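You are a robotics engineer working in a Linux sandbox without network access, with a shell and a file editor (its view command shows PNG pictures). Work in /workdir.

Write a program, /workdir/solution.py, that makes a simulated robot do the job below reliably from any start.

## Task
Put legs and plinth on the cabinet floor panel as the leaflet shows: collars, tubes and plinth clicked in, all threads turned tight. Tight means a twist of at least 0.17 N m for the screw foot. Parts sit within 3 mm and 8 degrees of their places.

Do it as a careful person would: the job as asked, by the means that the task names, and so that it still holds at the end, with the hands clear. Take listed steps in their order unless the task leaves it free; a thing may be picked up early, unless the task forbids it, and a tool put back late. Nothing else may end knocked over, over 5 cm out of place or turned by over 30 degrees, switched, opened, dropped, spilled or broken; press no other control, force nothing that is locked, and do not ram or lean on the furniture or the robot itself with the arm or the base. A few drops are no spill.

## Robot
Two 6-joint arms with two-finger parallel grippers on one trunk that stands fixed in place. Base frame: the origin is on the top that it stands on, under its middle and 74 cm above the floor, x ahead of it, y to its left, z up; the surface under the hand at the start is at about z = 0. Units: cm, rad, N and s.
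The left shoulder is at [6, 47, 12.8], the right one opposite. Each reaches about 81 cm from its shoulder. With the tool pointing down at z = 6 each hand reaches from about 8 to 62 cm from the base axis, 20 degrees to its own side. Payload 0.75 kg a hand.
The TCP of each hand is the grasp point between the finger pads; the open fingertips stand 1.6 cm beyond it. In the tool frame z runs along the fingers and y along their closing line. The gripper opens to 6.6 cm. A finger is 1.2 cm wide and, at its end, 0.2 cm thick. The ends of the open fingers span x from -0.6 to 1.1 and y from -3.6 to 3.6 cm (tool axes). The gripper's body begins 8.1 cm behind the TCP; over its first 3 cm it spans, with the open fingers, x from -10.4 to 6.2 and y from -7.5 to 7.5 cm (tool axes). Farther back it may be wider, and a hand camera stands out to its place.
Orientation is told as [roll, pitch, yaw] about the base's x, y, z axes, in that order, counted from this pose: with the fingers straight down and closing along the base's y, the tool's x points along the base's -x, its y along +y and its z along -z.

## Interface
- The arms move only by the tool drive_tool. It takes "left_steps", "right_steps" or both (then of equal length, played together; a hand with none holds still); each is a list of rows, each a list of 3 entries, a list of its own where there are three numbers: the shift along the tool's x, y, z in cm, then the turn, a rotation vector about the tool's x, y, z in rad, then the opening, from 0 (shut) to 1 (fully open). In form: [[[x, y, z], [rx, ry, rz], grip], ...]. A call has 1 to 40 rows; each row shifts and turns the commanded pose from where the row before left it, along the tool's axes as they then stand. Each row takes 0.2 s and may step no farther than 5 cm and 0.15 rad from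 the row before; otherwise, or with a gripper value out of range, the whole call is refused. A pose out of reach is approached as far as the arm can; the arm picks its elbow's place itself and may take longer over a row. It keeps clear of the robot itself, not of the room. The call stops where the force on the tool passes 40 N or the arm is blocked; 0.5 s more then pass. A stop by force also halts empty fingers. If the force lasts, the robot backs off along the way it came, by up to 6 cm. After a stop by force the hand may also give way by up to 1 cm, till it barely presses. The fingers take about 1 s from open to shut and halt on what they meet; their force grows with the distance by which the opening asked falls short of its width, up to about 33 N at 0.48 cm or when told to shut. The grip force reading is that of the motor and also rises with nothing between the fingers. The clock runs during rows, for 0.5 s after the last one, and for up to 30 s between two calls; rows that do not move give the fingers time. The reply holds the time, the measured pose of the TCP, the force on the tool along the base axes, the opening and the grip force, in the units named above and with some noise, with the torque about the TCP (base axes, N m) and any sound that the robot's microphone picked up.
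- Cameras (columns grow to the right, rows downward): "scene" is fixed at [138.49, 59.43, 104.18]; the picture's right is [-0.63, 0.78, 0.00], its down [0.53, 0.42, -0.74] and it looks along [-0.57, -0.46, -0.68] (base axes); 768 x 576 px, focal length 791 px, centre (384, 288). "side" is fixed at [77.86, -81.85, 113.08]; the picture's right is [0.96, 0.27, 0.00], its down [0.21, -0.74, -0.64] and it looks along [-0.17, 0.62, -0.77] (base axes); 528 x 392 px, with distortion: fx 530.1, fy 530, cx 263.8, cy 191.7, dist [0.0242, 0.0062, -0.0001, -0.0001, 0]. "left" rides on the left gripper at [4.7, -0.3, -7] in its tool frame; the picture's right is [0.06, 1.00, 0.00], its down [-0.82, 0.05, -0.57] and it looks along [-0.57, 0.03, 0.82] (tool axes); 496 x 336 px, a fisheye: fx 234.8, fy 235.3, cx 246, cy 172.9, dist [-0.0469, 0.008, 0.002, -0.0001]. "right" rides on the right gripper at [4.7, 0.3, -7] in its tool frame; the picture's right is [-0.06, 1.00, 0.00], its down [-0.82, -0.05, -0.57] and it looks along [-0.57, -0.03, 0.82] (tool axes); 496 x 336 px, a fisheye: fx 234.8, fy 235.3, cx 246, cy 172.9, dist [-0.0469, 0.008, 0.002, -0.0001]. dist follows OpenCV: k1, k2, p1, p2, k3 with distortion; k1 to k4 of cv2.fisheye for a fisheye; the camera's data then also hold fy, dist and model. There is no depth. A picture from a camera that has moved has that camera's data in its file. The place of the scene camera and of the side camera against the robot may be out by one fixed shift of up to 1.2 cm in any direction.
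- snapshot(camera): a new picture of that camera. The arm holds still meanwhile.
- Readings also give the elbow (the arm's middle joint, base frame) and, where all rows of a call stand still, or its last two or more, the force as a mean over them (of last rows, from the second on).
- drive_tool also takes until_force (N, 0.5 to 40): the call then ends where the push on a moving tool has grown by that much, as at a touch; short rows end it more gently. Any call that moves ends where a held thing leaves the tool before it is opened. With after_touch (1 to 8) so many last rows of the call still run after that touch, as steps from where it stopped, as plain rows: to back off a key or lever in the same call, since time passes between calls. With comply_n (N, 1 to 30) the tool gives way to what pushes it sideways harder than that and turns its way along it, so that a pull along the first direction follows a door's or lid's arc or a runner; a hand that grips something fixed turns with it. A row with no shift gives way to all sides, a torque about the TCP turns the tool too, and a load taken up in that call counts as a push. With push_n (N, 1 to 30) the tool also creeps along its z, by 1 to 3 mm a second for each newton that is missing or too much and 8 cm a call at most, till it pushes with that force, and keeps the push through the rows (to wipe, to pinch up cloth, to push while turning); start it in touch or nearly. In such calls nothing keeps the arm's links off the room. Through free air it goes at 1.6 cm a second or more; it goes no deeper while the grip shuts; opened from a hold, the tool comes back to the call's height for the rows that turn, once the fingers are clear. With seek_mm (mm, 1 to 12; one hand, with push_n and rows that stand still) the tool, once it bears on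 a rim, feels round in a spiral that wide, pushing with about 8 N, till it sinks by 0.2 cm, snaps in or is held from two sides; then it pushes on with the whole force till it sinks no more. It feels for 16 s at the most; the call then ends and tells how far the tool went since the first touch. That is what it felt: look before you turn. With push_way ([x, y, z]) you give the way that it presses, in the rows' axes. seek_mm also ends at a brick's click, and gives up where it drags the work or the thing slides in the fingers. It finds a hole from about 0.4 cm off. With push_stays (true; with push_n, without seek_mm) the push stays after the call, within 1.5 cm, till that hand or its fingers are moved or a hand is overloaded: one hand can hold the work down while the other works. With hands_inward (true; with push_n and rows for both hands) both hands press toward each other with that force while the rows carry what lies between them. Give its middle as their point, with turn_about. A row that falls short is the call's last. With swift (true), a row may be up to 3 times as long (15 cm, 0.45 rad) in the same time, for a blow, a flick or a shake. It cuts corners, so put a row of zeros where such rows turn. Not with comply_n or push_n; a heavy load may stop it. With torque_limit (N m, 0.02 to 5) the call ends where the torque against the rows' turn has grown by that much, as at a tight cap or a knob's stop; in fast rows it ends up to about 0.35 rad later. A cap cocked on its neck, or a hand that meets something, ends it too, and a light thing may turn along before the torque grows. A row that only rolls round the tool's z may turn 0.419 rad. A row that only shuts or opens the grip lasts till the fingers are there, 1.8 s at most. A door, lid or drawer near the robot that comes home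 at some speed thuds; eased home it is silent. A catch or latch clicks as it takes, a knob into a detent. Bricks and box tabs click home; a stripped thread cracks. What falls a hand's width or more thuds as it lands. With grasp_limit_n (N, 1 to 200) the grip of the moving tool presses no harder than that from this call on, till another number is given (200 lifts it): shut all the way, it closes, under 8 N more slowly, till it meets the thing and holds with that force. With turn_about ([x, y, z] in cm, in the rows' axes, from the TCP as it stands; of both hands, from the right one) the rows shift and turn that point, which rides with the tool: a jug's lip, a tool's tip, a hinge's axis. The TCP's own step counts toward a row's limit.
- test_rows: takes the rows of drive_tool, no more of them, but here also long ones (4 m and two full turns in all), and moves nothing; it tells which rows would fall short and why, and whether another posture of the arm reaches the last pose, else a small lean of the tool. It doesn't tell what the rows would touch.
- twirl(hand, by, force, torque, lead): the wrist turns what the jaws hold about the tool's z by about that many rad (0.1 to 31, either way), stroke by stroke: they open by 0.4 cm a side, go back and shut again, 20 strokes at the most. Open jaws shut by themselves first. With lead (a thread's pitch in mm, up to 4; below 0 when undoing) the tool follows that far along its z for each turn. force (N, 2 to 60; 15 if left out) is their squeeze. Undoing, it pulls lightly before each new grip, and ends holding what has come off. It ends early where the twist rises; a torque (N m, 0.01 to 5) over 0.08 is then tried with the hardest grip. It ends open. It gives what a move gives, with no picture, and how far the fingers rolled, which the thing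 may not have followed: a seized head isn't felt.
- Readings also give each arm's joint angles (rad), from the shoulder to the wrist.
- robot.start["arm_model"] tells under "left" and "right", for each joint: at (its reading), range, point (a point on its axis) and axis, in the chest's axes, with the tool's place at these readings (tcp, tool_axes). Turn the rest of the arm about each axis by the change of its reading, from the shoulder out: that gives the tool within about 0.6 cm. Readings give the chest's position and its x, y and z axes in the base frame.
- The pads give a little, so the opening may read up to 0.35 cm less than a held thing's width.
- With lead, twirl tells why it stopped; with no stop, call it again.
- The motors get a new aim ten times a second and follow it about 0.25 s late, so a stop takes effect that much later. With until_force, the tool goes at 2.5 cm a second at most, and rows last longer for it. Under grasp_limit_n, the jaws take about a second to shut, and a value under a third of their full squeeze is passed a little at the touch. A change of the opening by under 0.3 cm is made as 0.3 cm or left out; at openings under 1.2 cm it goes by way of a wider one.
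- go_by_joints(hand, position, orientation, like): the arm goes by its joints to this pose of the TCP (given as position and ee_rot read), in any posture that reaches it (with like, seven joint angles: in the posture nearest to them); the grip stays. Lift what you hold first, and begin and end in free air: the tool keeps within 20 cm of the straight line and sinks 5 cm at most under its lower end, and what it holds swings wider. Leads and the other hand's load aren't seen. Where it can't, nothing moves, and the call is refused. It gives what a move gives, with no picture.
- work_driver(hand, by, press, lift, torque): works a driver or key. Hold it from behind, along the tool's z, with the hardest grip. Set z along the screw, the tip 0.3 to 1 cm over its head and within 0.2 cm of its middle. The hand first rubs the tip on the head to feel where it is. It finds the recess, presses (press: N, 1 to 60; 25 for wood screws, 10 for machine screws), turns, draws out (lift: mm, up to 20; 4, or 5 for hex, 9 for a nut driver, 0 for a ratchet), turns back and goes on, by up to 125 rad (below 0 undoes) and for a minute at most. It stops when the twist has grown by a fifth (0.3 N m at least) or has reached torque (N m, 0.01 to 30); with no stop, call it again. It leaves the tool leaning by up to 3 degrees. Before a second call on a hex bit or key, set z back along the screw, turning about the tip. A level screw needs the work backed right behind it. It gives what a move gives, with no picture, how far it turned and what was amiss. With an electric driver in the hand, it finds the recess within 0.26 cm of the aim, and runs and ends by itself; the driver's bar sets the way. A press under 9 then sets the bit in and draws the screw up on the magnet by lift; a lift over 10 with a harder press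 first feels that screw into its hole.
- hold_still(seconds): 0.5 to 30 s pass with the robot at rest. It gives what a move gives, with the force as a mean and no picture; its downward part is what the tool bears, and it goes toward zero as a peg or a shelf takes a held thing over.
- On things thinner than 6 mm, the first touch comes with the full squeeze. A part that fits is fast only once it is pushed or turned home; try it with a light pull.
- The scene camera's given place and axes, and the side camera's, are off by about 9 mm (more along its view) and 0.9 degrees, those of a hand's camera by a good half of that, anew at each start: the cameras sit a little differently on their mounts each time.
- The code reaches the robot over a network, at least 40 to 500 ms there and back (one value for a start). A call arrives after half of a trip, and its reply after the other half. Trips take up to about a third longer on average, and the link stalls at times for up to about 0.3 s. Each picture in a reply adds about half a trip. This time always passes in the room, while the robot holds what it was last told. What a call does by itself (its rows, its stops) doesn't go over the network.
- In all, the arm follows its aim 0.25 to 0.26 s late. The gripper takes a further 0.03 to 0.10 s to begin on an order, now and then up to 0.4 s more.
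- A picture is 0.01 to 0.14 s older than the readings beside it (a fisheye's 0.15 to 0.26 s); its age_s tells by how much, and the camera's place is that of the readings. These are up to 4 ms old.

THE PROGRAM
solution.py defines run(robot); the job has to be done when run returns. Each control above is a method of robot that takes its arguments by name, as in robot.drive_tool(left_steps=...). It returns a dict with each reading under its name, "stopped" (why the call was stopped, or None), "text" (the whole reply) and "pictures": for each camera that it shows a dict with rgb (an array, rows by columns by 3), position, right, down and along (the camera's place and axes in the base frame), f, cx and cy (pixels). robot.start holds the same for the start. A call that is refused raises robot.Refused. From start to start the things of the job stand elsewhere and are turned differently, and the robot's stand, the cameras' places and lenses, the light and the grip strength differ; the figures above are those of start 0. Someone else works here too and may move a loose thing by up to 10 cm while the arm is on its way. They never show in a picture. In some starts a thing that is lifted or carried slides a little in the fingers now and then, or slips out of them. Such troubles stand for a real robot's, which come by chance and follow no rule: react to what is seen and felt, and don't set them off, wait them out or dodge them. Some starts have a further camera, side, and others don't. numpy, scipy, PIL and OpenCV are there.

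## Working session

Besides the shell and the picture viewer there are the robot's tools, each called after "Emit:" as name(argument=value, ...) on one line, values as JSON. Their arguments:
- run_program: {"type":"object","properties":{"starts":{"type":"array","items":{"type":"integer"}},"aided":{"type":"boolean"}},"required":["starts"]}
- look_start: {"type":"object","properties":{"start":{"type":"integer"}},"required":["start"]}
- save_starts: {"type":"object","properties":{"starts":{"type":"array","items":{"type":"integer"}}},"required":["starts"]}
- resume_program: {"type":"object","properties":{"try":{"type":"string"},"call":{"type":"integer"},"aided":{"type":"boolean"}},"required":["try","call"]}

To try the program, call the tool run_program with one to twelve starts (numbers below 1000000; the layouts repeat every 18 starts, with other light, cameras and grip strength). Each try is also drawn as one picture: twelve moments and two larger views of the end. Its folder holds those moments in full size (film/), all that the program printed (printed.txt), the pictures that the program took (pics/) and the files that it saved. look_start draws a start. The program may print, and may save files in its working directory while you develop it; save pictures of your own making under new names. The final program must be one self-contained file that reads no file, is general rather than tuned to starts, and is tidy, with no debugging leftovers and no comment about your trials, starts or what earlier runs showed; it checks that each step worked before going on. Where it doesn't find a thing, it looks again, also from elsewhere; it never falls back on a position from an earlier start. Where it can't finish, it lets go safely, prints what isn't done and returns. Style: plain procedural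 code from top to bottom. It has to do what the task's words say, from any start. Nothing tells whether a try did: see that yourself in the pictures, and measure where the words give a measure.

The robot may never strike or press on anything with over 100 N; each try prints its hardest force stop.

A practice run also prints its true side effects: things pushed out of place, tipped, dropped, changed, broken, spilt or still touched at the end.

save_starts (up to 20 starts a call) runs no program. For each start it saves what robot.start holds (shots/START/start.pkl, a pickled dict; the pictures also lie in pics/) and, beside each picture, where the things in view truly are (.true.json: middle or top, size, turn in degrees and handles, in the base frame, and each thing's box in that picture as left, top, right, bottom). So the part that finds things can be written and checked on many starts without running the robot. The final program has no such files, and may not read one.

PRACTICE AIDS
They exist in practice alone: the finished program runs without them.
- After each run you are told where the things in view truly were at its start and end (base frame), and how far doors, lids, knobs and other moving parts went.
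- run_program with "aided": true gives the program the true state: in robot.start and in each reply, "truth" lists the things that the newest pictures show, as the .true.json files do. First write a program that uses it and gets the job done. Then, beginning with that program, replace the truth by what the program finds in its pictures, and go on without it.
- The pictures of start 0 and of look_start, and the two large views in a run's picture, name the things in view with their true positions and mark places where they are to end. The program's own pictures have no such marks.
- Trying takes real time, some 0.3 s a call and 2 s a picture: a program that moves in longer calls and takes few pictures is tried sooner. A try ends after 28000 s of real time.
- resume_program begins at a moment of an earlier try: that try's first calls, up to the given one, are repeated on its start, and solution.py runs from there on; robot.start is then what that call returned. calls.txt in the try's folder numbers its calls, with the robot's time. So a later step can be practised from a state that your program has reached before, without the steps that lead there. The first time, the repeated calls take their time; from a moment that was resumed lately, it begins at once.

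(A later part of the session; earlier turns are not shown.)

Emit:
run_program(starts=[14,3605,3615,1,3600,7], aided=true)

```text
start 14: the program ran to its end; ended at 1171 s after 640 calls; force stops 2, the hardest at 45 N; side effects: none; picture: runs/039_start14/film.png
truly, at the start (base frame, cm): plinth clip middle [63.5, 31.7, 1.7], turned 90.0 degrees; plinth clip middle [63.5, 40.7, 1.7], turned 90.0 degrees; leg collar middle [66.7, -20.5, 2.6], turned 90.0 degrees; leg tube middle [66.7, -29.5, 5.0], turned 90.0 degrees; screw foot middle [52.5, 31.7, 3.0], turned 90.0 degrees; leg collar middle [58.9, -29.5, 2.6], turned 90.0 degrees; leg tube middle [58.9, -20.5, 5.0], turned 90.0 degrees; screw foot middle [43.8, 31.7, 3.0], turned 90.0 degrees; leg collar middle [51.1, -20.5, 2.6], turned 90.0 degrees; leg tube middle [51.1, -29.5, 5.0], turned 90.0 degrees; screw foot middle [52.5, 40.7, 3.0], turned 90.0 degrees; leg collar middle [43.3, -29.5, 2.6], turned 90.0 degrees; leg tube middle [43.3, -20.5, 5.0], turned 90.0 degrees; screw foot middle [43.8, 40.7, 3.0], turned 90.0 degrees; plinth middle [42.9, 5.5, 5.5], turned 90.0 degrees; leg leaflet middle [20.9, 8.6, 13.3], turned 88.0 degrees
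truly, at the end (base frame, cm): plinth clip middle [54.6, -8.0, 5.9], turned 91.0 degrees; plinth clip middle [54.5, 19.0, 5.9], turned 91.0 degrees; leg collar middle [55.5, 19.0, 3.4], turned 144.0 degrees; leg tube middle [55.5, -8.0, 7.2], turned 113.0 degrees; screw foot middle [52.5, 31.6, 3.0], turned 90.0 degrees; leg collar middle [58.9, -29.6, 2.6], turned 90.0 degrees; leg tube middle [55.5, 19.0, 7.2], turned 156.0 degrees; screw foot middle [43.8, 31.6, 3.0], turned 90.0 degrees; leg collar middle [51.1, -20.6, 2.6], turned 90.0 degrees; leg tube middle [51.1, -29.6, 5.0], turned 90.0 degrees; screw foot middle [52.5, 40.6, 3.0], turned 90.0 degrees; leg collar middle [55.5, -8.0, 3.4], turned 83.0 degrees; leg tube middle [43.3, -20.6, 5.0], turned 90.0 degrees; screw foot middle [43.8, 40.6, 3.0], turned 90.0 degrees; plinth middle [50.9, 5.5, 7.3], turned 91.0 degrees; leg leaflet middle [20.9, 8.6, 13.3], turned 88.0 degrees

start 3605: the program ran to its end; ended at 1124 s after 692 calls; force stops 2, the hardest at 40 N; side effects: none; picture: runs/039_start3605/film.png
truly, at the start (base frame, cm): plinth clip middle [63.5, 31.7, 1.7], turned 90.0 degrees; plinth clip middle [63.5, 40.7, 1.7], turned 90.0 degrees; leg collar middle [66.7, -20.5, 2.6], turned 90.0 degrees; leg tube middle [66.7, -29.5, 5.0], turned 90.0 degrees; screw foot middle [52.5, 31.7, 3.0], turned 90.0 degrees; leg collar middle [58.9, -29.5, 2.6], turned 90.0 degrees; leg tube middle [58.9, -20.5, 5.0], turned 90.0 degrees; screw foot middle [43.8, 31.7, 3.0], turned 90.0 degrees; leg collar middle [51.1, -20.5, 2.6], turned 90.0 degrees; leg tube middle [51.1, -29.5, 5.0], turned 90.0 degrees; screw foot middle [52.5, 40.7, 3.0], turned 90.0 degrees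; leg collar middle [43.3, -29.5, 2.6], turned 90.0 degrees; leg tube middle [43.3, -20.5, 5.0], turned 90.0 degrees; screw foot middle [43.8, 40.7, 3.0], turned 90.0 degrees; plinth middle [42.9, 5.5, 5.5], turned 90.0 degrees; leg leaflet middle [17.6, 2.4, 13.3], turned 88.0 degrees
truly, at the end (base frame, cm): plinth clip middle [54.5, -8.1, 5.9], turned 90.0 degrees; plinth clip middle [54.6, 18.9, 5.9], turned 91.0 degrees; leg collar middle [55.5, 18.9, 3.4], turned 172.0 degrees; leg tube middle [55.6, -8.1, 7.2], turned 114.0 degrees; screw foot middle [52.5, 31.7, 3.0], turned 90.0 degrees; leg collar middle [58.9, -29.5, 2.6], turned 90.0 degrees; leg tube middle [55.5, 18.9, 7.2], turned 165.0 degrees; screw foot middle [43.8, 31.7, 3.0], turned 90.0 degrees; leg collar middle [51.1, -20.5, 2.6], turned 90.0 degrees; leg tube middle [51.1, -29.5, 5.0], turned 90.0 degrees; screw foot middle [52.5, 40.7, 3.0], turned 90.0 degrees; leg collar middle [55.6, -8.1, 3.4], turned 93.0 degrees; leg tube middle [43.3, -20.5, 5.0], turned 90.0 degrees; screw foot middle [43.8, 40.7, 3.0], turned 90.0 degrees; plinth middle [50.9, 5.4, 7.4], turned 90.0 degrees; grey kit board middle [55.0, 5.5, 1.6], turned 90.0 degrees

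start 3615: the program ran to its end; ended at 1066 s after 585 calls; force stops 0; side effects: none; picture: runs/039_start3615/film.png
truly, at the start (base frame, cm): plinth clip middle [63.5, 31.7, 1.7], turned 90.0 degrees; plinth clip middle [63.5, 40.7, 1.7], turned 90.0 degrees; leg collar middle [66.7, -20.5, 2.6], turned 90.0 degrees; leg tube middle [66.7, -29.5, 5.0], turned 90.0 degrees; screw foot middle [52.5, 31.7, 3.0], turned 90.0 degrees; leg collar middle [58.9, -29.5, 2.6], turned 90.0 degrees; leg tube middle [58.9, -20.5, 5.0], turned 90.0 degrees; screw foot middle [43.8, 31.7, 3.0], turned 90.0 degrees; leg collar middle [51.1, -20.5, 2.6], turned 90.0 degrees; leg tube middle [51.1, -29.5, 5.0], turned 90.0 degrees; screw foot middle [52.5, 40.7, 3.0], turned 90.0 degrees; leg collar middle [43.3, -29.5, 2.6], turned 90.0 degrees; leg tube middle [43.3, -20.5, 5.0], turned 90.0 degrees; screw foot middle [43.8, 40.7, 3.0], turned 90.0 degrees; plinth middle [42.9, 5.5, 5.5], turned 90.0 degrees; leg leaflet middle [20.5, 8.5, 13.3], turned 82.0 degrees
truly, at the end (base frame, cm): plinth clip middle [54.8, 18.9, 5.9], turned 90.0 degrees; plinth clip middle [54.6, -8.1, 5.9], turned 90.0 degrees; leg collar middle [55.7, 18.9, 3.4], turned 149.0 degrees; leg tube middle [55.6, -8.1, 7.2], turned 113.0 degrees; screw foot middle [52.5, 31.6, 3.0], turned 90.0 degrees; leg collar middle [58.9, -29.6, 2.6], turned 90.0 degrees; leg tube middle [55.7, 18.9, 7.2], turned 147.0 degrees; screw foot middle [43.8, 31.7, 3.0], turned 90.0 degrees; leg collar middle [51.1, -20.6, 2.6], turned 90.0 degrees; leg tube middle [51.1, -29.6, 5.0], turned 90.0 degrees; screw foot middle [52.5, 40.6, 3.0], turned 90.0 degrees; leg collar middle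 [55.6, -8.1, 3.4], turned 85.0 degrees; leg tube middle [43.3, -20.5, 5.0], turned 90.0 degrees; screw foot middle [43.8, 40.7, 3.0], turned 90.0 degrees; plinth middle [36.3, 5.1, 3.3], turned 89.0 degrees; leg leaflet middle [20.5, 8.5, 13.3], turned 82.0 degrees

start 1: the program ran to its end; ended at 899 s after 507 calls; force stops 2, the hardest at 40 N; side effects: none; picture: runs/039_start1/film.png
truly, at the start (base frame, cm): plinth clip middle [63.5, 31.7, 1.7], turned 90.0 degrees; plinth clip middle [63.5, 40.7, 1.7], turned 90.0 degrees; leg collar middle [66.7, -20.5, 2.6], turned 90.0 degrees; leg tube middle [66.7, -29.5, 5.0], turned 90.0 degrees; screw foot middle [52.5, 31.7, 3.0], turned 90.0 degrees; leg collar middle [58.9, -29.5, 2.6], turned 90.0 degrees; leg tube middle [58.9, -20.5, 5.0], turned 90.0 degrees; screw foot middle [43.8, 31.7, 3.0], turned 90.0 degrees; leg collar middle [51.1, -20.5, 2.6], turned 90.0 degrees; leg tube middle [51.1, -29.5, 5.0], turned 90.0 degrees; screw foot middle [52.5, 40.7, 3.0], turned 90.0 degrees; leg collar middle [43.3, -29.5, 2.6], turned 90.0 degrees; leg tube middle [43.3, -20.5, 5.0], turned 90.0 degrees; screw foot middle [43.8, 40.7, 3.0], turned 90.0 degrees; plinth middle [42.9, 5.5, 5.5], turned 90.0 degrees; leg leaflet middle [22.1, 3.2, 13.3], turned 86.0 degrees
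truly, at the end (base frame, cm): plinth clip middle [54.7, -8.0, 5.9], turned 91.0 degrees; plinth clip middle [54.5, 19.0, 5.9], turned 91.0 degrees; leg collar middle [55.6, 19.1, 3.4], turned 154.0 degrees; leg tube middle [55.6, -8.0, 7.2], turned 115.0 degrees; screw foot middle [52.5, 31.7, 3.0], turned 90.0 degrees; leg collar middle [58.9, -29.5, 2.6], turned 90.0 degrees; leg tube middle [55.6, 19.0, 7.2], turned 178.0 degrees; screw foot middle [43.8, 31.7, 3.0], turned 90.0 degrees; leg collar middle [51.1, -20.5, 2.6], turned 90.0 degrees; leg tube middle [51.1, -29.5, 5.0], turned 90.0 degrees; screw foot middle [52.5, 40.7, 3.0], turned 90.0 degrees; leg collar middle [55.6, -8.0, 3.4], turned 105.0 degrees; leg tube middle [43.3, -20.5, 5.0], turned 90.0 degrees; screw foot middle [43.8, 40.7, 3.0], turned 90.0 degrees; plinth middle [51.0, 5.5, 7.3], turned 91.0 degrees; grey kit board middle [55.0, 5.5, 1.6], turned 90.0 degrees

start 3600: the program ran to its end; ended at 1694 s after 978 calls; force stops 4, the hardest at 40 N; side effects: none; picture: runs/039_start3600/film.png
truly, at the start (base frame, cm): plinth clip middle [63.5, 31.7, 1.7], turned 90.0 degrees; plinth clip middle [63.5, 40.7, 1.7], turned 90.0 degrees; leg collar middle [66.7, -20.5, 2.6], turned 90.0 degrees; leg tube middle [66.7, -29.5, 5.0], turned 90.0 degrees; screw foot middle [52.5, 31.7, 3.0], turned 90.0 degrees; leg collar middle [58.9, -29.5, 2.6], turned 90.0 degrees; leg tube middle [58.9, -20.5, 5.0], turned 90.0 degrees; screw foot middle [43.8, 31.7, 3.0], turned 90.0 degrees; leg collar middle [51.1, -20.5, 2.6], turned 90.0 degrees; leg tube middle [51.1, -29.5, 5.0], turned 90.0 degrees; screw foot middle [52.5, 40.7, 3.0], turned 90.0 degrees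; leg collar middle [43.3, -29.5, 2.6], turned 90.0 degrees; leg tube middle [43.3, -20.5, 5.0], turned 90.0 degrees; screw foot middle [43.8, 40.7, 3.0], turned 90.0 degrees; plinth middle [42.9, 5.5, 5.5], turned 90.0 degrees; leg leaflet middle [20.3, 3.0, 13.3], turned 78.0 degrees
truly, at the end (base frame, cm): plinth clip middle [54.8, -8.2, 5.9], turned 90.0 degrees; plinth clip middle [54.5, 18.7, 5.9], turned 89.0 degrees; leg collar middle [55.5, 18.7, 3.4], turned 150.0 degrees; leg tube middle [55.5, 18.7, 7.2], turned 165.0 degrees; screw foot middle [52.5, 31.7, 3.0], turned 90.0 degrees; leg collar middle [58.9, -29.5, 2.6], turned 90.0 degrees; leg tube middle [55.8, -8.3, 7.2], turned 105.0 degrees; screw foot middle [43.8, 31.7, 3.0], turned 90.0 degrees; leg collar middle [51.1, -20.5, 2.6], turned 90.0 degrees; leg tube middle [51.1, -29.5, 5.0], turned 90.0 degrees; screw foot middle [52.5, 40.7, 3.0], turned 90.0 degrees; leg collar middle [55.8, -8.3, 3.4], turned 108.0 degrees; leg tube middle [43.3, -20.5, 5.0], turned 90.0 degrees; screw foot middle [43.8, 40.7, 3.0], turned 90.0 degrees; plinth middle [51.0, 5.2, 7.3], turned 91.0 degrees; grey kit board middle [55.0, 5.5, 1.6], turned 90.0 degrees

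start 7: the program ran to its end; ended at 903 s after 504 calls; force stops 0; side effects: none; picture: runs/039_start7/film.png
truly, at the start (base frame, cm): plinth clip middle [63.5, 31.7, 1.7], turned 90.0 degrees; plinth clip middle [63.5, 40.7, 1.7], turned 90.0 degrees; leg collar middle [66.7, -20.5, 2.6], turned 90.0 degrees; leg tube middle [66.7, -29.5, 5.0], turned 90.0 degrees; screw foot middle [52.5, 31.7, 3.0], turned 90.0 degrees; leg collar middle [58.9, -29.5, 2.6], turned 90.0 degrees; leg tube middle [58.9, -20.5, 5.0], turned 90.0 degrees; screw foot middle [43.8, 31.7, 3.0], turned 90.0 degrees; leg collar middle [51.1, -20.5, 2.6], turned 90.0 degrees; leg tube middle [51.1, -29.5, 5.0], turned 90.0 degrees; screw foot middle [52.5, 40.7, 3.0], turned 90.0 degrees; leg collar middle [43.3, -29.5, 2.6], turned 90.0 degrees; leg tube middle [43.3, -20.5, 5.0], turned 90.0 degrees; screw foot middle [43.8, 40.7, 3.0], turned 90.0 degrees; plinth middle [42.9, 5.5, 5.5], turned 90.0 degrees; leg leaflet middle [20.1, 9.1, 13.3], turned 94.0 degrees
truly, at the end (base frame, cm): plinth clip middle [54.6, 18.9, 5.9], turned 91.0 degrees; plinth clip middle [54.7, -8.1, 5.9], turned 91.0 degrees; leg collar middle [55.6, 18.9, 3.4], turned 165.0 degrees; leg tube middle [55.6, -8.1, 7.2], turned 114.0 degrees; screw foot middle [52.5, 31.7, 3.0], turned 90.0 degrees; leg collar middle [58.9, -29.5, 2.6], turned 90.0 degrees; leg tube middle [55.6, 18.9, 7.2], turned 165.0 degrees; screw foot middle [43.8, 31.7, 3.0], turned 90.0 degrees; leg collar middle [51.1, -20.5, 2.6], turned 90.0 degrees; leg tube middle [51.1, -29.5, 5.0], turned 90.0 degrees; screw foot middle [52.5, 40.7, 3.0], turned 90.0 degrees; leg collar middle [55.6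, -8.1, 3.4], turned 98.0 degrees; leg tube middle [43.3, -20.5, 5.0], turned 90.0 degrees; screw foot middle [43.8, 40.7, 3.0], turned 90.0 degrees; plinth middle [51.0, 5.4, 7.3], turned 91.0 degrees; leg leaflet middle [20.1, 9.1, 13.3], turned 94.0 degrees
```

```bash
cd /workdir; for r in 14 3605 3615 1 3600 7; do echo "=== $r"; grep  "MODE" runs/039_start$r/log.txt; awk '/Setback: FAULT/{n++} n>=1' runs/039_start$r/log.txt | grep "Setback\|landed\|lowered\|pressed\|TRUTH\|Not done\|fitted\|askew" | sed -e 's/collar [^;]*; //g; s/tube [^;]*; //g; s/foot [^;]*; //g; s/board.*//; s/leaflet.*//' | cut -c1-150 | head -70; done
```

```text
=== 14
MODE {'back': 3, 'dy': 0.65}
Setback: FAULT.
   TRUTH clip [54.7, -8.1, 5.9] y90; clip [54.7, 18.9, 5.9] y90; plinth [50.9, 5.6, 11.3] y90 TILT 1
  landed plinth [ 0.08  0.06 -0.22  0.01  0.01  0.  ]
  landed plinth [ 0.01  0.05 -0.05  0.    0.01  0.  ]
  landed plinth [ 0.03 -0.02 -0.05  0.01  0.01 -0.  ]
  landed plinth [-0.02 -0.15  0.1  -0.    0.01  0.  ]
  landed plinth [ 0.   -0.03 -0.13 -0.    0.01 -0.  ]
  landed plinth [ 0.13 -0.03 -0.21  0.   -0.    0.  ]
  lowered 0 [ 0.14 -0.69  1.54 -0.03 -0.02 -0.  ]
  lowered 0.3 [ 0.14 -0.7   1.54 -0.03 -0.02 -0.  ]
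  lowered -0.3 [ 0.1  -0.7   1.51 -0.03 -0.02 -0.  ]
  lowered 0.6 [ 0.33 -0.22  0.37 -0.01  0.   -0.  ]
   TRUTH clip [54.7, -8.1, 5.9] y90; clip [54.7, 18.9, 5.9] y90; plinth [42.9, 5.4, 5.5] y90
  askew [(0, np.float64(0.5)), (2, np.float64(-0.2))]
Setback: FAULT.
   TRUTH clip [54.7, -8.1, 5.9] y90; clip [54.7, 18.9, 5.9] y90; plinth [50.8, 5.6, 11.3] y90
  landed plinth [ 0.21  0.   -0.08  0.    0.    0.  ]
  landed plinth [ 0.16 -0.07 -0.05  0.   -0.01 -0.  ]
  landed plinth [ 0.03 -0.03  0.07 -0.    0.01 -0.  ]
  landed plinth [ 0.01  0.08 -0.02  0.    0.01  0.  ]
  lowered 0 [ 0.72  0.66  1.59 -0.01 -0.01  0.02]
  lowered 0.3 [ 0.18  0.23 -0.01  0.01  0.   -0.  ]
   TRUTH clip [54.7, -8.1, 5.9] y90; clip [54.7, 18.9, 5.9] y90; plinth [43.0, 5.4, 5.5] y90
  askew [(0, np.float64(0.6)), (2, np.float64(-0.1))]
Setback: FAULT.
   TRUTH clip [54.7, -8.1, 5.9] y90; clip [54.7, 18.9, 5.9] y90; plinth [50.9, 5.4, 11.5] y90 TILT 1
  landed plinth [ 0.21 -0.19 -0.1  -0.    0.    0.  ]
  landed plinth [ 0.02  0.02 -0.1  -0.    0.01 -0.01]
  landed plinth [-0.04  0.08 -1.04  0.01  0.02 -0.  ]
  lowered 0 [ 0.09  0.07  0.06  0.    0.   -0.  ]
   TRUTH clip [54.7, -8.1, 5.9] y90; clip [54.7, 18.9, 5.9] y90; plinth [42.9, 5.3, 5.5] y90
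  askew [(0, np.float64(0.6)), (2, np.float64(0.1))]
  landed plinth [-0.09  0.03 -1.06  0.01  0.02  0.  ]
  lowered [-0.06  0.07 -0.28  0.    0.   -0.  ]
   TRUTH clip [54.6, -8.3, 5.9] y99; clip [54.6, 18.7, 5.9] y100; plinth [50.9, 4.9, 7.3] y90 TILT 1; 
  pressed 0 [ 0.04  0.24 -0.03] [10.34, -7.36, 43.94]
   TRUTH clip [54.6, -8.2, 5.9] y99; clip [54.6, 18.8, 6.0] y99 TILT 1; plinth [51.0, 5.0, 7.4] y90; 
  pressed 1 [ 0.02  0.68 -0.03] [19.49, -12.79, 35.15]
  askew [(0, np.float64(-0.4)), (2, np.float64(0.5))]
   TRUTH clip [54.6, -8.0, 5.9] y91; clip [54.5, 19.0, 5.9] y91; plinth [50.9, 5.5, 7.3] y91
   TRUTH clip [54.6, -8.0, 5.9] y91; clip [54.5, 19.0, 5.9] y91; plinth [50.9, 5.5, 7.3] y91
Legs and plinth are fitted.
=== 3605
MODE {'back': 3, 'dy': 0.45}
Setback: FAULT.
   TRUTH clip [54.6, -8.1, 5.9] y91; clip [54.6, 18.9, 5.9] y90; plinth [50.7, 5.5, 11.3] y90
  landed plinth [ 0.07 -0.2  -0.27  0.    0.    0.01]
  lowered 0 [ 0.13 -0.7   1.57 -0.03 -0.01  0.  ]
  lowered 0.3 [ 0.14 -0.69  1.58 -0.03 -0.01 -0.  ]
  lowered -0.3 [ 0.13 -0.74  1.62 -0.03 -0.02 -0.  ]
  lowered 0.6 [ 0.3  -0.64  1.56 -0.02 -0.    0.  ]
  lowered -0.6 [-0.03 -0.59  1.71 -0.03 -0.03 -0.01]
  landed plinth [ 0.15 -0.02 -0.06  0.    0.01  0.  ]
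  landed plinth [-0.08 -0.08 -0.11 -0.    0.01  0.01]
  landed plinth [-0.02 -0.06 -0.14 -0.    0.01  0.  ]
  landed plinth [ 0.03  0.   -0.04  0.   -0.    0.  ]
  landed plinth [ 0.04 -0.05 -0.1  -0.    0.01  0.  ]
  landed plinth [-0.06 -0.06 -0.06  0.    0.01  0.  ]
  landed plinth [ 0.07  0.08 -1.26  0.02  0.01 -0.  ]
  lowered 0 [ 0.12  0.08 -0.04  0.    0.   -0.  ]
   TRUTH clip [54.7, -8.1, 5.9] y91; clip [54.6, 18.9, 5.9] y90; plinth [42.9, 5.6, 5.5] y90
  askew [(0, np.float64(-0.9)), (2, np.float64(0.2))]
Setback: FAULT.
   TRUTH clip [54.7, -8.1, 5.9] y91; clip [54.6, 18.9, 5.9] y90; plinth [50.8, 5.5, 11.0] y90
  landed plinth [-0.03  0.19 -0.04  0.01  0.   -0.  ]
  landed plinth [-0.04 -0.29 -0.04 -0.01 -0.   -0.01]
  landed plinth [-0.15  0.06 -0.12 -0.    0.01 -0.  ]
  landed plinth [ 0.   -0.05 -1.1   0.01  0.01 -0.01]
  lowered 0 [ 0.12  0.15 -0.01  0.   -0.   -0.01]
   TRUTH clip [54.7, -8.1, 5.9] y91; clip [54.6, 18.9, 5.9] y90; plinth [42.9, 5.9, 5.5] y90
  askew [(0, np.float64(-1.4)), (2, np.float64(-0.1))]
Setback: FAULT.
   TRUTH clip [54.7, -8.1, 5.9] y91; clip [54.6, 18.9, 5.9] y90; plinth [50.8, 5.7, 11.2] y90 TILT 1
  landed plinth [ 0.04 -0.17 -0.4   0.    0.01  0.01]
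  lowered 0 [ 0.18 -0.62  1.53 -0.03 -0.01  0.01]
  lowered 0.3 [ 0.18 -0.63  1.52 -0.03 -0.01  0.01]
  lowered -0.3 [ 0.16 -0.69  1.53 -0.04 -0.02  0.  ]
  lowered 0.6 [ 0.35 -0.17  0.26 -0.    0.   -0.  ]
   TRUTH clip [54.7, -8.1, 5.9] y91; clip [54.6, 18.9, 5.9] y90; plinth [42.9, 6.0, 5.5] y90
  askew [(0, np.float64(-0.7)), (2, np.float64(-0.5))]
  landed plinth [-0.   -0.17 -1.3   0.    0.02  0.  ]
  lowered [ 0.01  0.02  0.04  0.   -0.    0.  ]
   TRUTH clip [54.5, -8.1, 5.9] y98; clip [54.5, 18.8, 5.9] y99; plinth [50.9, 5.0, 7.4] y90; 
  pressed 0 [-0.06  0.16 -0.07] [8.01, -6.61, 33.18]
   TRUTH clip [54.5, -8.1, 5.9] y98; clip [54.5, 18.9, 5.9] y97; plinth [50.9, 5.1, 7.5] y90; 
  pressed 0 [-0.07  0.12 -0.18] [16.62, -14.73, 29.29]
   TRUTH clip [54.6, -8.3, 5.9] y105; clip [54.5, 18.7, 5.9] y102; plinth [50.9, 4.6, 7.6] y90 TILT 1; 
  pressed 0 [-0.03  0.5  -0.33] [-3.81, 2.87, 21.73]
   TRUTH clip [54.6, -8.0, 5.9] y95; clip [54.5, 18.9, 5.9] y94 TILT 2; plinth [50.9, 5.3, 7.7] y91 TILT 1; 
  pressed 1 [ 0.01  0.1  -0.19] [-16.28, 12.64, -8.64]
  askew [(0, np.float64(0.9)), (2, np.float64(4.6))]
   TRUTH clip [54.5, -8.1, 5.9] y90; clip [54.6, 18.9, 5.9] y91; plinth [50.9, 5.4, 7.4] y90
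   TRUTH clip [54.5, -8.1, 5.9] y90; clip [54.6, 18.9, 5.9] y91; plinth [50.9, 5.4, 7.4] y90
Legs and plinth are fitted.
=== 3615
MODE {'back': 3, 'dy': -0.45}
Setback: FAULT.
   TRUTH clip [54.8, 19.0, 5.9] y90; clip [54.7, -8.0, 5.9] y89; plinth [51.2, 5.6, 11.2] y90 TILT 1
  landed plinth [-0.16  0.01 -1.3   0.01  0.02 -0.01]
  lowered 0 [-0.04 -0.08  0.04  0.01  0.   -0.  ]
   TRUTH clip [54.8, 19.0, 5.9] y90; clip [54.7, -8.0, 5.9] y89; plinth [43.0, 5.4, 5.5] y90
  askew [(2, np.float64(0.2)), (0, np.float64(0.6))]
Setback: FAULT.
   TRUTH clip [54.8, 19.0, 5.9] y90; clip [54.7, -8.0, 5.9] y89; plinth [51.2, 5.7, 11.3] y89 TILT 1
  landed plinth [-0.04 -0.13 -0.01 -0.    0.01 -0.  ]
  landed plinth [ 0.09 -0.07  0.04  0.01 -0.   -0.  ]
  landed plinth [ 0.03  0.09  0.    0.01 -0.   -0.  ]
  landed plinth [ 0.21  0.16  0.01  0.01 -0.   -0.  ]
  landed plinth [ 0.02 -0.08 -0.01 -0.    0.01  0.  ]
  landed plinth [-0.    0.04  0.01  0.   -0.   -0.01]
  landed plinth [-0.12 -0.12 -0.03  0.    0.01 -0.  ]
  landed plinth [-0.09  0.07 -0.21  0.01  0.01 -0.  ]
  landed plinth [-0.12 -0.35 -0.14 -0.01  0.01 -0.  ]
  landed plinth [-0.09 -0.03 -0.01  0.    0.01 -0.  ]
  landed plinth [-0.04 -0.11 -0.   -0.    0.01 -0.  ]
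Setback: the plinth does not go back into its stand.
   TRUTH clip [54.8, 18.9, 5.9] y90; clip [54.5, -7.9, 5.9] y82; plinth [36.3, 5.1, 3.3] y89 TILT 114
  askew [(2, np.float64(0.0)), (0, np.float64(8.4))]
  askew [(2, np.float64(-0.2)), (0, np.float64(0.0))]
Setback: no hand can take a plinth to its place.
   TRUTH clip [54.8, 18.9, 5.9] y90; clip [54.6, -8.1, 5.9] y90; plinth [36.3, 5.1, 3.3] y89 TILT 114
   TRUTH clip [54.8, 18.9, 5.9] y90; clip [54.6, -8.1, 5.9] y90; plinth [36.3, 5.1, 3.3] y89 TILT 114
  askew [(2, np.float64(0.2)), (0, np.float64(-0.0))]
Setback: no hand can take a plinth to its place.
   TRUTH clip [54.8, 18.9, 5.9] y90; clip [54.6, -8.1, 5.9] y90; plinth [36.3, 5.1, 3.3] y89 TILT 114
   TRUTH clip [54.8, 18.9, 5.9] y90; clip [54.6, -8.1, 5.9] y90; plinth [36.3, 5.1, 3.3] y89 TILT 114
  askew [(2, np.float64(0.3)), (0, np.float64(0.1))]
Setback: no hand can take a plinth to its place.
   TRUTH clip [54.8, 18.9, 5.9] y90; clip [54.6, -8.1, 5.9] y90; plinth [36.3, 5.1, 3.3] y89 TILT 114
   TRUTH clip [54.8, 18.9, 5.9] y90; clip [54.6, -8.1, 5.9] y90; plinth [36.3, 5.1, 3.3] y89 TILT 114
   TRUTH clip [54.8, 18.9, 5.9] y90; clip [54.6, -8.1, 5.9] y90; plinth [36.3, 5.1, 3.3] y89 TILT 114
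   TRUTH clip [54.8, 18.9, 5.9] y90; clip [54.6, -8.1, 5.9] y90; plinth [36.3, 5.1, 3.3] y89 TILT 114
Not done: plinth.
=== 1
MODE {'back': 3, 'dy': 0.45}
Setback: FAULT.
   TRUTH clip [54.7, -8.0, 5.9] y91; clip [54.7, 19.0, 5.9] y90; plinth [50.8, 5.6, 11.2] y91 TILT 1
  landed plinth [ 0.01 -0.15 -1.    0.01  0.01 -0.  ]
  lowered 0 [ 0.08 -0.03 -0.03  0.    0.   -0.  ]
   TRUTH clip [54.7, -8.0, 5.9] y91; clip [54.7, 19.0, 5.9] y90; plinth [42.8, 5.4, 5.5] y90
  askew [(0, np.float64(-0.1)), (2, np.float64(0.3))]
Setback: FAULT.
   TRUTH clip [54.7, -8.0, 5.9] y91; clip [54.7, 19.0, 5.9] y90; plinth [50.9, 5.6, 11.1] y89 TILT 1
  landed plinth [ 0.04 -0.03 -0.09 -0.    0.01  0.  ]
  landed plinth [-0.1  -0.12 -0.08 -0.    0.01 -0.01]
  landed plinth [ 0.1   0.24 -0.12  0.01  0.01  0.  ]
  lowered 0 [ 0.11 -0.04  0.14  0.   -0.   -0.01]
   TRUTH clip [54.7, -8.0, 5.9] y91; clip [54.7, 19.0, 5.9] y90; plinth [42.8, 5.4, 5.5] y90
  askew [(0, np.float64(-0.1)), (2, np.float64(0.0))]
Setback: FAULT.
   TRUTH clip [54.7, -8.0, 5.9] y91; clip [54.7, 19.0, 5.9] y90; plinth [50.9, 5.7, 11.3] y90 TILT 1
  landed plinth [ 0.05 -0.04 -1.1   0.01  0.01 -0.  ]
  lowered 0 [ 0.06  0.04 -0.2   0.01  0.   -0.  ]
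   TRUTH clip [54.7, -8.0, 5.9] y91; clip [54.7, 19.0, 5.9] y90; plinth [42.8, 5.4, 5.5] y90
  askew [(0, np.float64(-0.0)), (2, np.float64(-0.4))]
  landed plinth [ 0.02 -0.16 -1.11  0.01  0.02  0.  ]
  lowered [-0.01  0.   -0.06 -0.   -0.   -0.  ]
   TRUTH clip [54.6, -8.1, 5.9] y94; clip [54.6, 18.9, 5.9] y96; plinth [50.9, 5.2, 7.3] y90 TILT 1; 
  pressed 0 [-0.05  0.09 -0.04] None
   TRUTH clip [54.7, -8.0, 5.9] y92; clip [54.5, 19.0, 5.9] y92; plinth [51.0, 5.5, 7.6] y91; 
  pressed 1 [ 0.09  0.17 -0.01] [17.41, -12.7, 27.23]
  askew [(0, np.float64(-0.4)), (2, np.float64(-0.8))]
   TRUTH clip [54.7, -8.0, 5.9] y91; clip [54.5, 19.0, 5.9] y91; plinth [51.0, 5.5, 7.3] y91
   TRUTH clip [54.7, -8.0, 5.9] y91; clip [54.5, 19.0, 5.9] y91; plinth [51.0, 5.5, 7.3] y91
Legs and plinth are fitted.
=== 3600
MODE {'back': 3, 'dy': 0.65}
Setback: FAULT.
   TRUTH clip [54.6, -8.0, 5.9] y90; clip [54.7, 19.0, 5.9] y89; plinth [51.1, 5.7, 11.1] y90
  landed plinth [ 0.14  0.03 -0.03  0.   -0.   -0.  ]
  landed plinth [ 0.02  0.2  -1.26  0.02  0.02  0.  ]
  lowered 0 [ 0.04  0.07 -0.02  0.01  0.   -0.  ]
   TRUTH clip [54.6, -8.0, 5.9] y90; clip [54.7, 19.0, 5.9] y89; plinth [43.0, 5.4, 5.5] y90
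  askew [(0, np.float64(-0.7)), (2, np.float64(0.5))]
Setback: FAULT.
   TRUTH clip [54.6, -8.0, 5.9] y90; clip [54.7, 19.0, 5.9] y89; plinth [50.9, 5.5, 11.3] y90
  landed plinth [ 0.08 -0.15 -0.03 -0.    0.01  0.  ]
  landed plinth [ 0.02  0.23 -1.4   0.02  0.02  0.  ]
  lowered 0 [ 0.    0.14 -0.01  0.    0.01 -0.  ]
   TRUTH clip [54.6, -8.0, 5.9] y90; clip [54.7, 19.0, 5.9] y89; plinth [42.9, 5.4, 5.5] y90
  askew [(0, np.float64(-0.5)), (2, np.float64(0.7))]
Setback: FAULT.
   TRUTH clip [54.6, -8.0, 5.9] y90; clip [54.7, 19.0, 5.9] y89; plinth [51.1, 5.5, 11.2] y90
  landed plinth [-0.07 -0.29 -0.23 -0.    0.01 -0.01]
  lowered 0 [-0.02 -0.76  1.56 -0.03 -0.01 -0.  ]
  lowered 0.3 [ 0.   -0.78  1.57 -0.03 -0.01 -0.  ]
  lowered -0.3 [-0.   -0.8   1.57 -0.03 -0.02 -0.  ]
  lowered 0.6 [ 0.13 -0.79  1.54 -0.03 -0.   -0.  ]
  lowered -0.6 [-0.08 -0.55  1.58 -0.03 -0.03 -0.01]
  landed plinth [-0.01  0.22 -1.32  0.01  0.02  0.  ]
  lowered 0 [-0.03  0.13 -0.05  0.01  0.01  0.  ]
   TRUTH clip [54.6, -8.0, 5.9] y90; clip [54.7, 19.0, 5.9] y89; plinth [43.0, 5.3, 5.5] y90
  askew [(0, np.float64(-0.4)), (2, np.float64(0.7))]
  landed plinth [-0.07  0.15 -1.22  0.02  0.01  0.  ]
  lowered [ 0.04  0.04  0.04  0.01 -0.   -0.  ]
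   TRUTH clip [54.7, -8.2, 5.9] y100; clip [54.7, 18.8, 5.9] y97; plinth [51.1, 4.9, 7.3] y90; 
  pressed 0 [-0.08  0.22 -0.02] [3.04, -2.18, 36.61]
   TRUTH clip [54.7, -8.2, 5.9] y100; clip [54.7, 18.8, 5.9] y98; plinth [51.2, 4.9, 7.3] y90; 
  pressed 0 [-0.14  0.27 -0.04] [-14.5, 8.86, 18.52]
   TRUTH clip [54.7, -8.4, 5.9] y109; clip [54.7, 18.6, 5.9] y105; plinth [51.1, 4.4, 7.4] y90; 
  pressed 0 [0.05 0.4  0.02] [8.24, -5.72, 28.02]
   TRUTH clip [54.5, -8.0, 5.9] y103; clip [54.5, 18.9, 5.9] y100; plinth [50.9, 5.0, 7.5] y90 TILT 1; 
  pressed 0 [-0.22 -0.07 -0.05] [10.81, -11.03, 31.72]
   TRUTH clip [54.8, -8.6, 5.9] y109; clip [54.6, 18.4, 5.9] y108 TILT 1; plinth [51.1, 4.0, 7.5] y90 TILT 1; 
  pressed 0 [ 0.02  0.56 -0.19] [7.32, -5.47, 39.75]
Setback: the plinth does not click in.
   TRUTH clip [54.8, -8.6, 5.9] y108; clip [54.6, 18.4, 6.1] y107 TILT 4; plinth [51.2, 4.1, 7.7] y91
  landed plinth [-0.2  -0.45 -0.45  0.    0.01 -0.01]
  lowered 0 [-0.05 -0.8   1.54 -0.03 -0.01 -0.01]
  lowered 0.3 [-0.04 -0.82  1.55 -0.03 -0.01 -0.01]
  lowered -0.3 [-0.07 -0.86  1.55 -0.03 -0.02 -0.01]
  lowered 0.6 [ 0.07 -0.82  1.54 -0.02 -0.01 -0.  ]
  lowered -0.6 [-0.27 -0.17  0.98 -0.02 -0.02  0.  ]
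  landed plinth [ 0.15  0.22 -0.03  0.01 -0.   -0.  ]
  landed plinth [ 0.04  0.03 -0.04  0.    0.   -0.  ]
  landed plinth [-0.09 -0.01 -0.27  0.01  0.01 -0.01]
  lowered 0 [ 0.04 -0.45  1.53 -0.02 -0.01 -0.01]
  lowered 0.3 [ 0.09 -0.51  1.55 -0.03 -0.01 -0.01]
  lowered -0.3 [ 0.04 -0.48  1.57 -0.03 -0.02 -0.  ]
  lowered 0.6 [ 0.24 -0.51  1.53 -0.02 -0.01 -0.  ]
  lowered -0.6 [-0.09 -0.49  1.6  -0.03 -0.04 -0.01]
  landed plinth [ 0.09 -0.02 -0.05 -0.    0.01  0.  ]
  landed plinth [ 0.16  0.06 -0.05  0.    0.   -0.  ]
  landed plinth [-0.02 -0.07 -0.1  -0.01  0.01  0.  ]
  landed plinth [-0.14  0.1  -1.26  0.02  0.02  0.  ]
  lowered 0 [-0.08  0.09 -0.05  0.    0.01 -0.  ]
   TRUTH clip [54.9, -8.6, 5.9] y108; clip [54.6, 18.4, 5.9] y106; plinth [42.9, 5.2, 5.5] y90
  askew [(0, np.float64(-17.8)), (2, np.float64(-15.5))]
  askew [(0, np.float64(0.1)), (2, np.float64(-15.6))]
  askew [(0, np.float64(0.6)), (2, np.float64(-0.1))]
  landed plinth [-0.13  0.02 -0.95  0.01  0.02 -0.01]
  lowered [-0.05 -0.03  0.14  0.    0.    0.  ]
   TRUTH clip [54.8, -8.3, 5.9] y90; clip [54.6, 18.7, 5.9] y90; plinth [51.1, 5.2, 7.4] y91; 
  pressed 1 [-0.1   0.16 -0.15] [-5.94, 2.81, 22.75]
  askew [(0, np.float64(0.2)), (2, np.float64(0.8))]
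   TRUTH clip [54.8, -8.2, 5.9] y90; clip [54.5, 18.7, 5.9] y89; plinth [51.0, 5.2, 7.3] y91
   TRUTH clip [54.8, -8.2, 5.9] y90; clip [54.5, 18.7, 5.9] y89; plinth [51.0, 5.2, 7.3] y91
=== 7
MODE {'back': 3, 'dy': 0.45}
Setback: FAULT.
   TRUTH clip [54.7, 18.9, 5.9] y89; clip [54.6, -8.1, 5.9] y90; plinth [50.8, 5.5, 11.2] y90 TILT 1
  landed plinth [-0.04  0.04 -0.17  0.01  0.01 -0.  ]
  landed plinth [-0.11  0.03 -0.14  0.    0.01  0.  ]
  landed plinth [-0.05 -0.12 -0.13 -0.    0.01  0.  ]
  landed plinth [ 0.    0.2  -1.33  0.02  0.02  0.  ]
  lowered 0 [ 0.06  0.08 -0.13  0.    0.   -0.  ]
   TRUTH clip [54.7, 18.9, 5.9] y89; clip [54.6, -8.1, 5.9] y90; plinth [42.9, 5.5, 5.5] y90
  askew [(2, np.float64(0.9)), (0, np.float64(-0.2))]
Setback: FAULT.
   TRUTH clip [54.7, 18.9, 5.9] y89; clip [54.6, -8.1, 5.9] y90; plinth [51.0, 5.5, 11.6] y90 TILT 1
  landed plinth [ 0.1  -0.07 -0.15 -0.    0.01  0.  ]
  lowered 0 [ 0.11 -0.09  0.14 -0.   -0.   -0.  ]
   TRUTH clip [54.7, 18.9, 5.9] y89; clip [54.6, -8.1, 5.9] y90; plinth [42.9, 5.3, 5.5] y90
  askew [(2, np.float64(0.8)), (0, np.float64(-0.1))]
Setback: FAULT.
   TRUTH clip [54.7, 18.9, 5.9] y89; clip [54.6, -8.1, 5.9] y90; plinth [51.0, 5.5, 11.2] y90
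  landed plinth [-0.13 -0.06 -0.15 -0.    0.01 -0.  ]
  landed plinth [-0.06 -0.06 -0.06 -0.    0.01 -0.  ]
  landed plinth [ 0.01  0.03 -0.06  0.   -0.    0.  ]
  lowered 0 [ 0.04  0.13 -0.02  0.01  0.   -0.  ]
   TRUTH clip [54.7, 18.9, 5.9] y89; clip [54.6, -8.1, 5.9] y90; plinth [42.9, 5.4, 5.5] y90
  askew [(2, np.float64(0.9)), (0, np.float64(-0.1))]
  landed plinth [-0.16  0.09 -1.09  0.01  0.03 -0.  ]
  lowered [ 0.11  0.17  0.13 -0.   -0.    0.01]
   TRUTH clip [54.6, 18.9, 5.9] y91; clip [54.6, -8.1, 5.9] y91; plinth [51.0, 5.4, 7.5] y90; 
  pressed 1 [-0.03  0.24 -0.21] [16.61, -10.08, 29.89]
  askew [(2, np.float64(-0.7)), (0, np.float64(-0.9))]
   TRUTH clip [54.6, 18.9, 5.9] y91; clip [54.7, -8.1, 5.9] y91; plinth [51.0, 5.4, 7.3] y91
   TRUTH clip [54.6, 18.9, 5.9] y91; clip [54.7, -8.1, 5.9] y91; plinth [51.0, 5.4, 7.3] y91
Legs and plinth are fitted.
```

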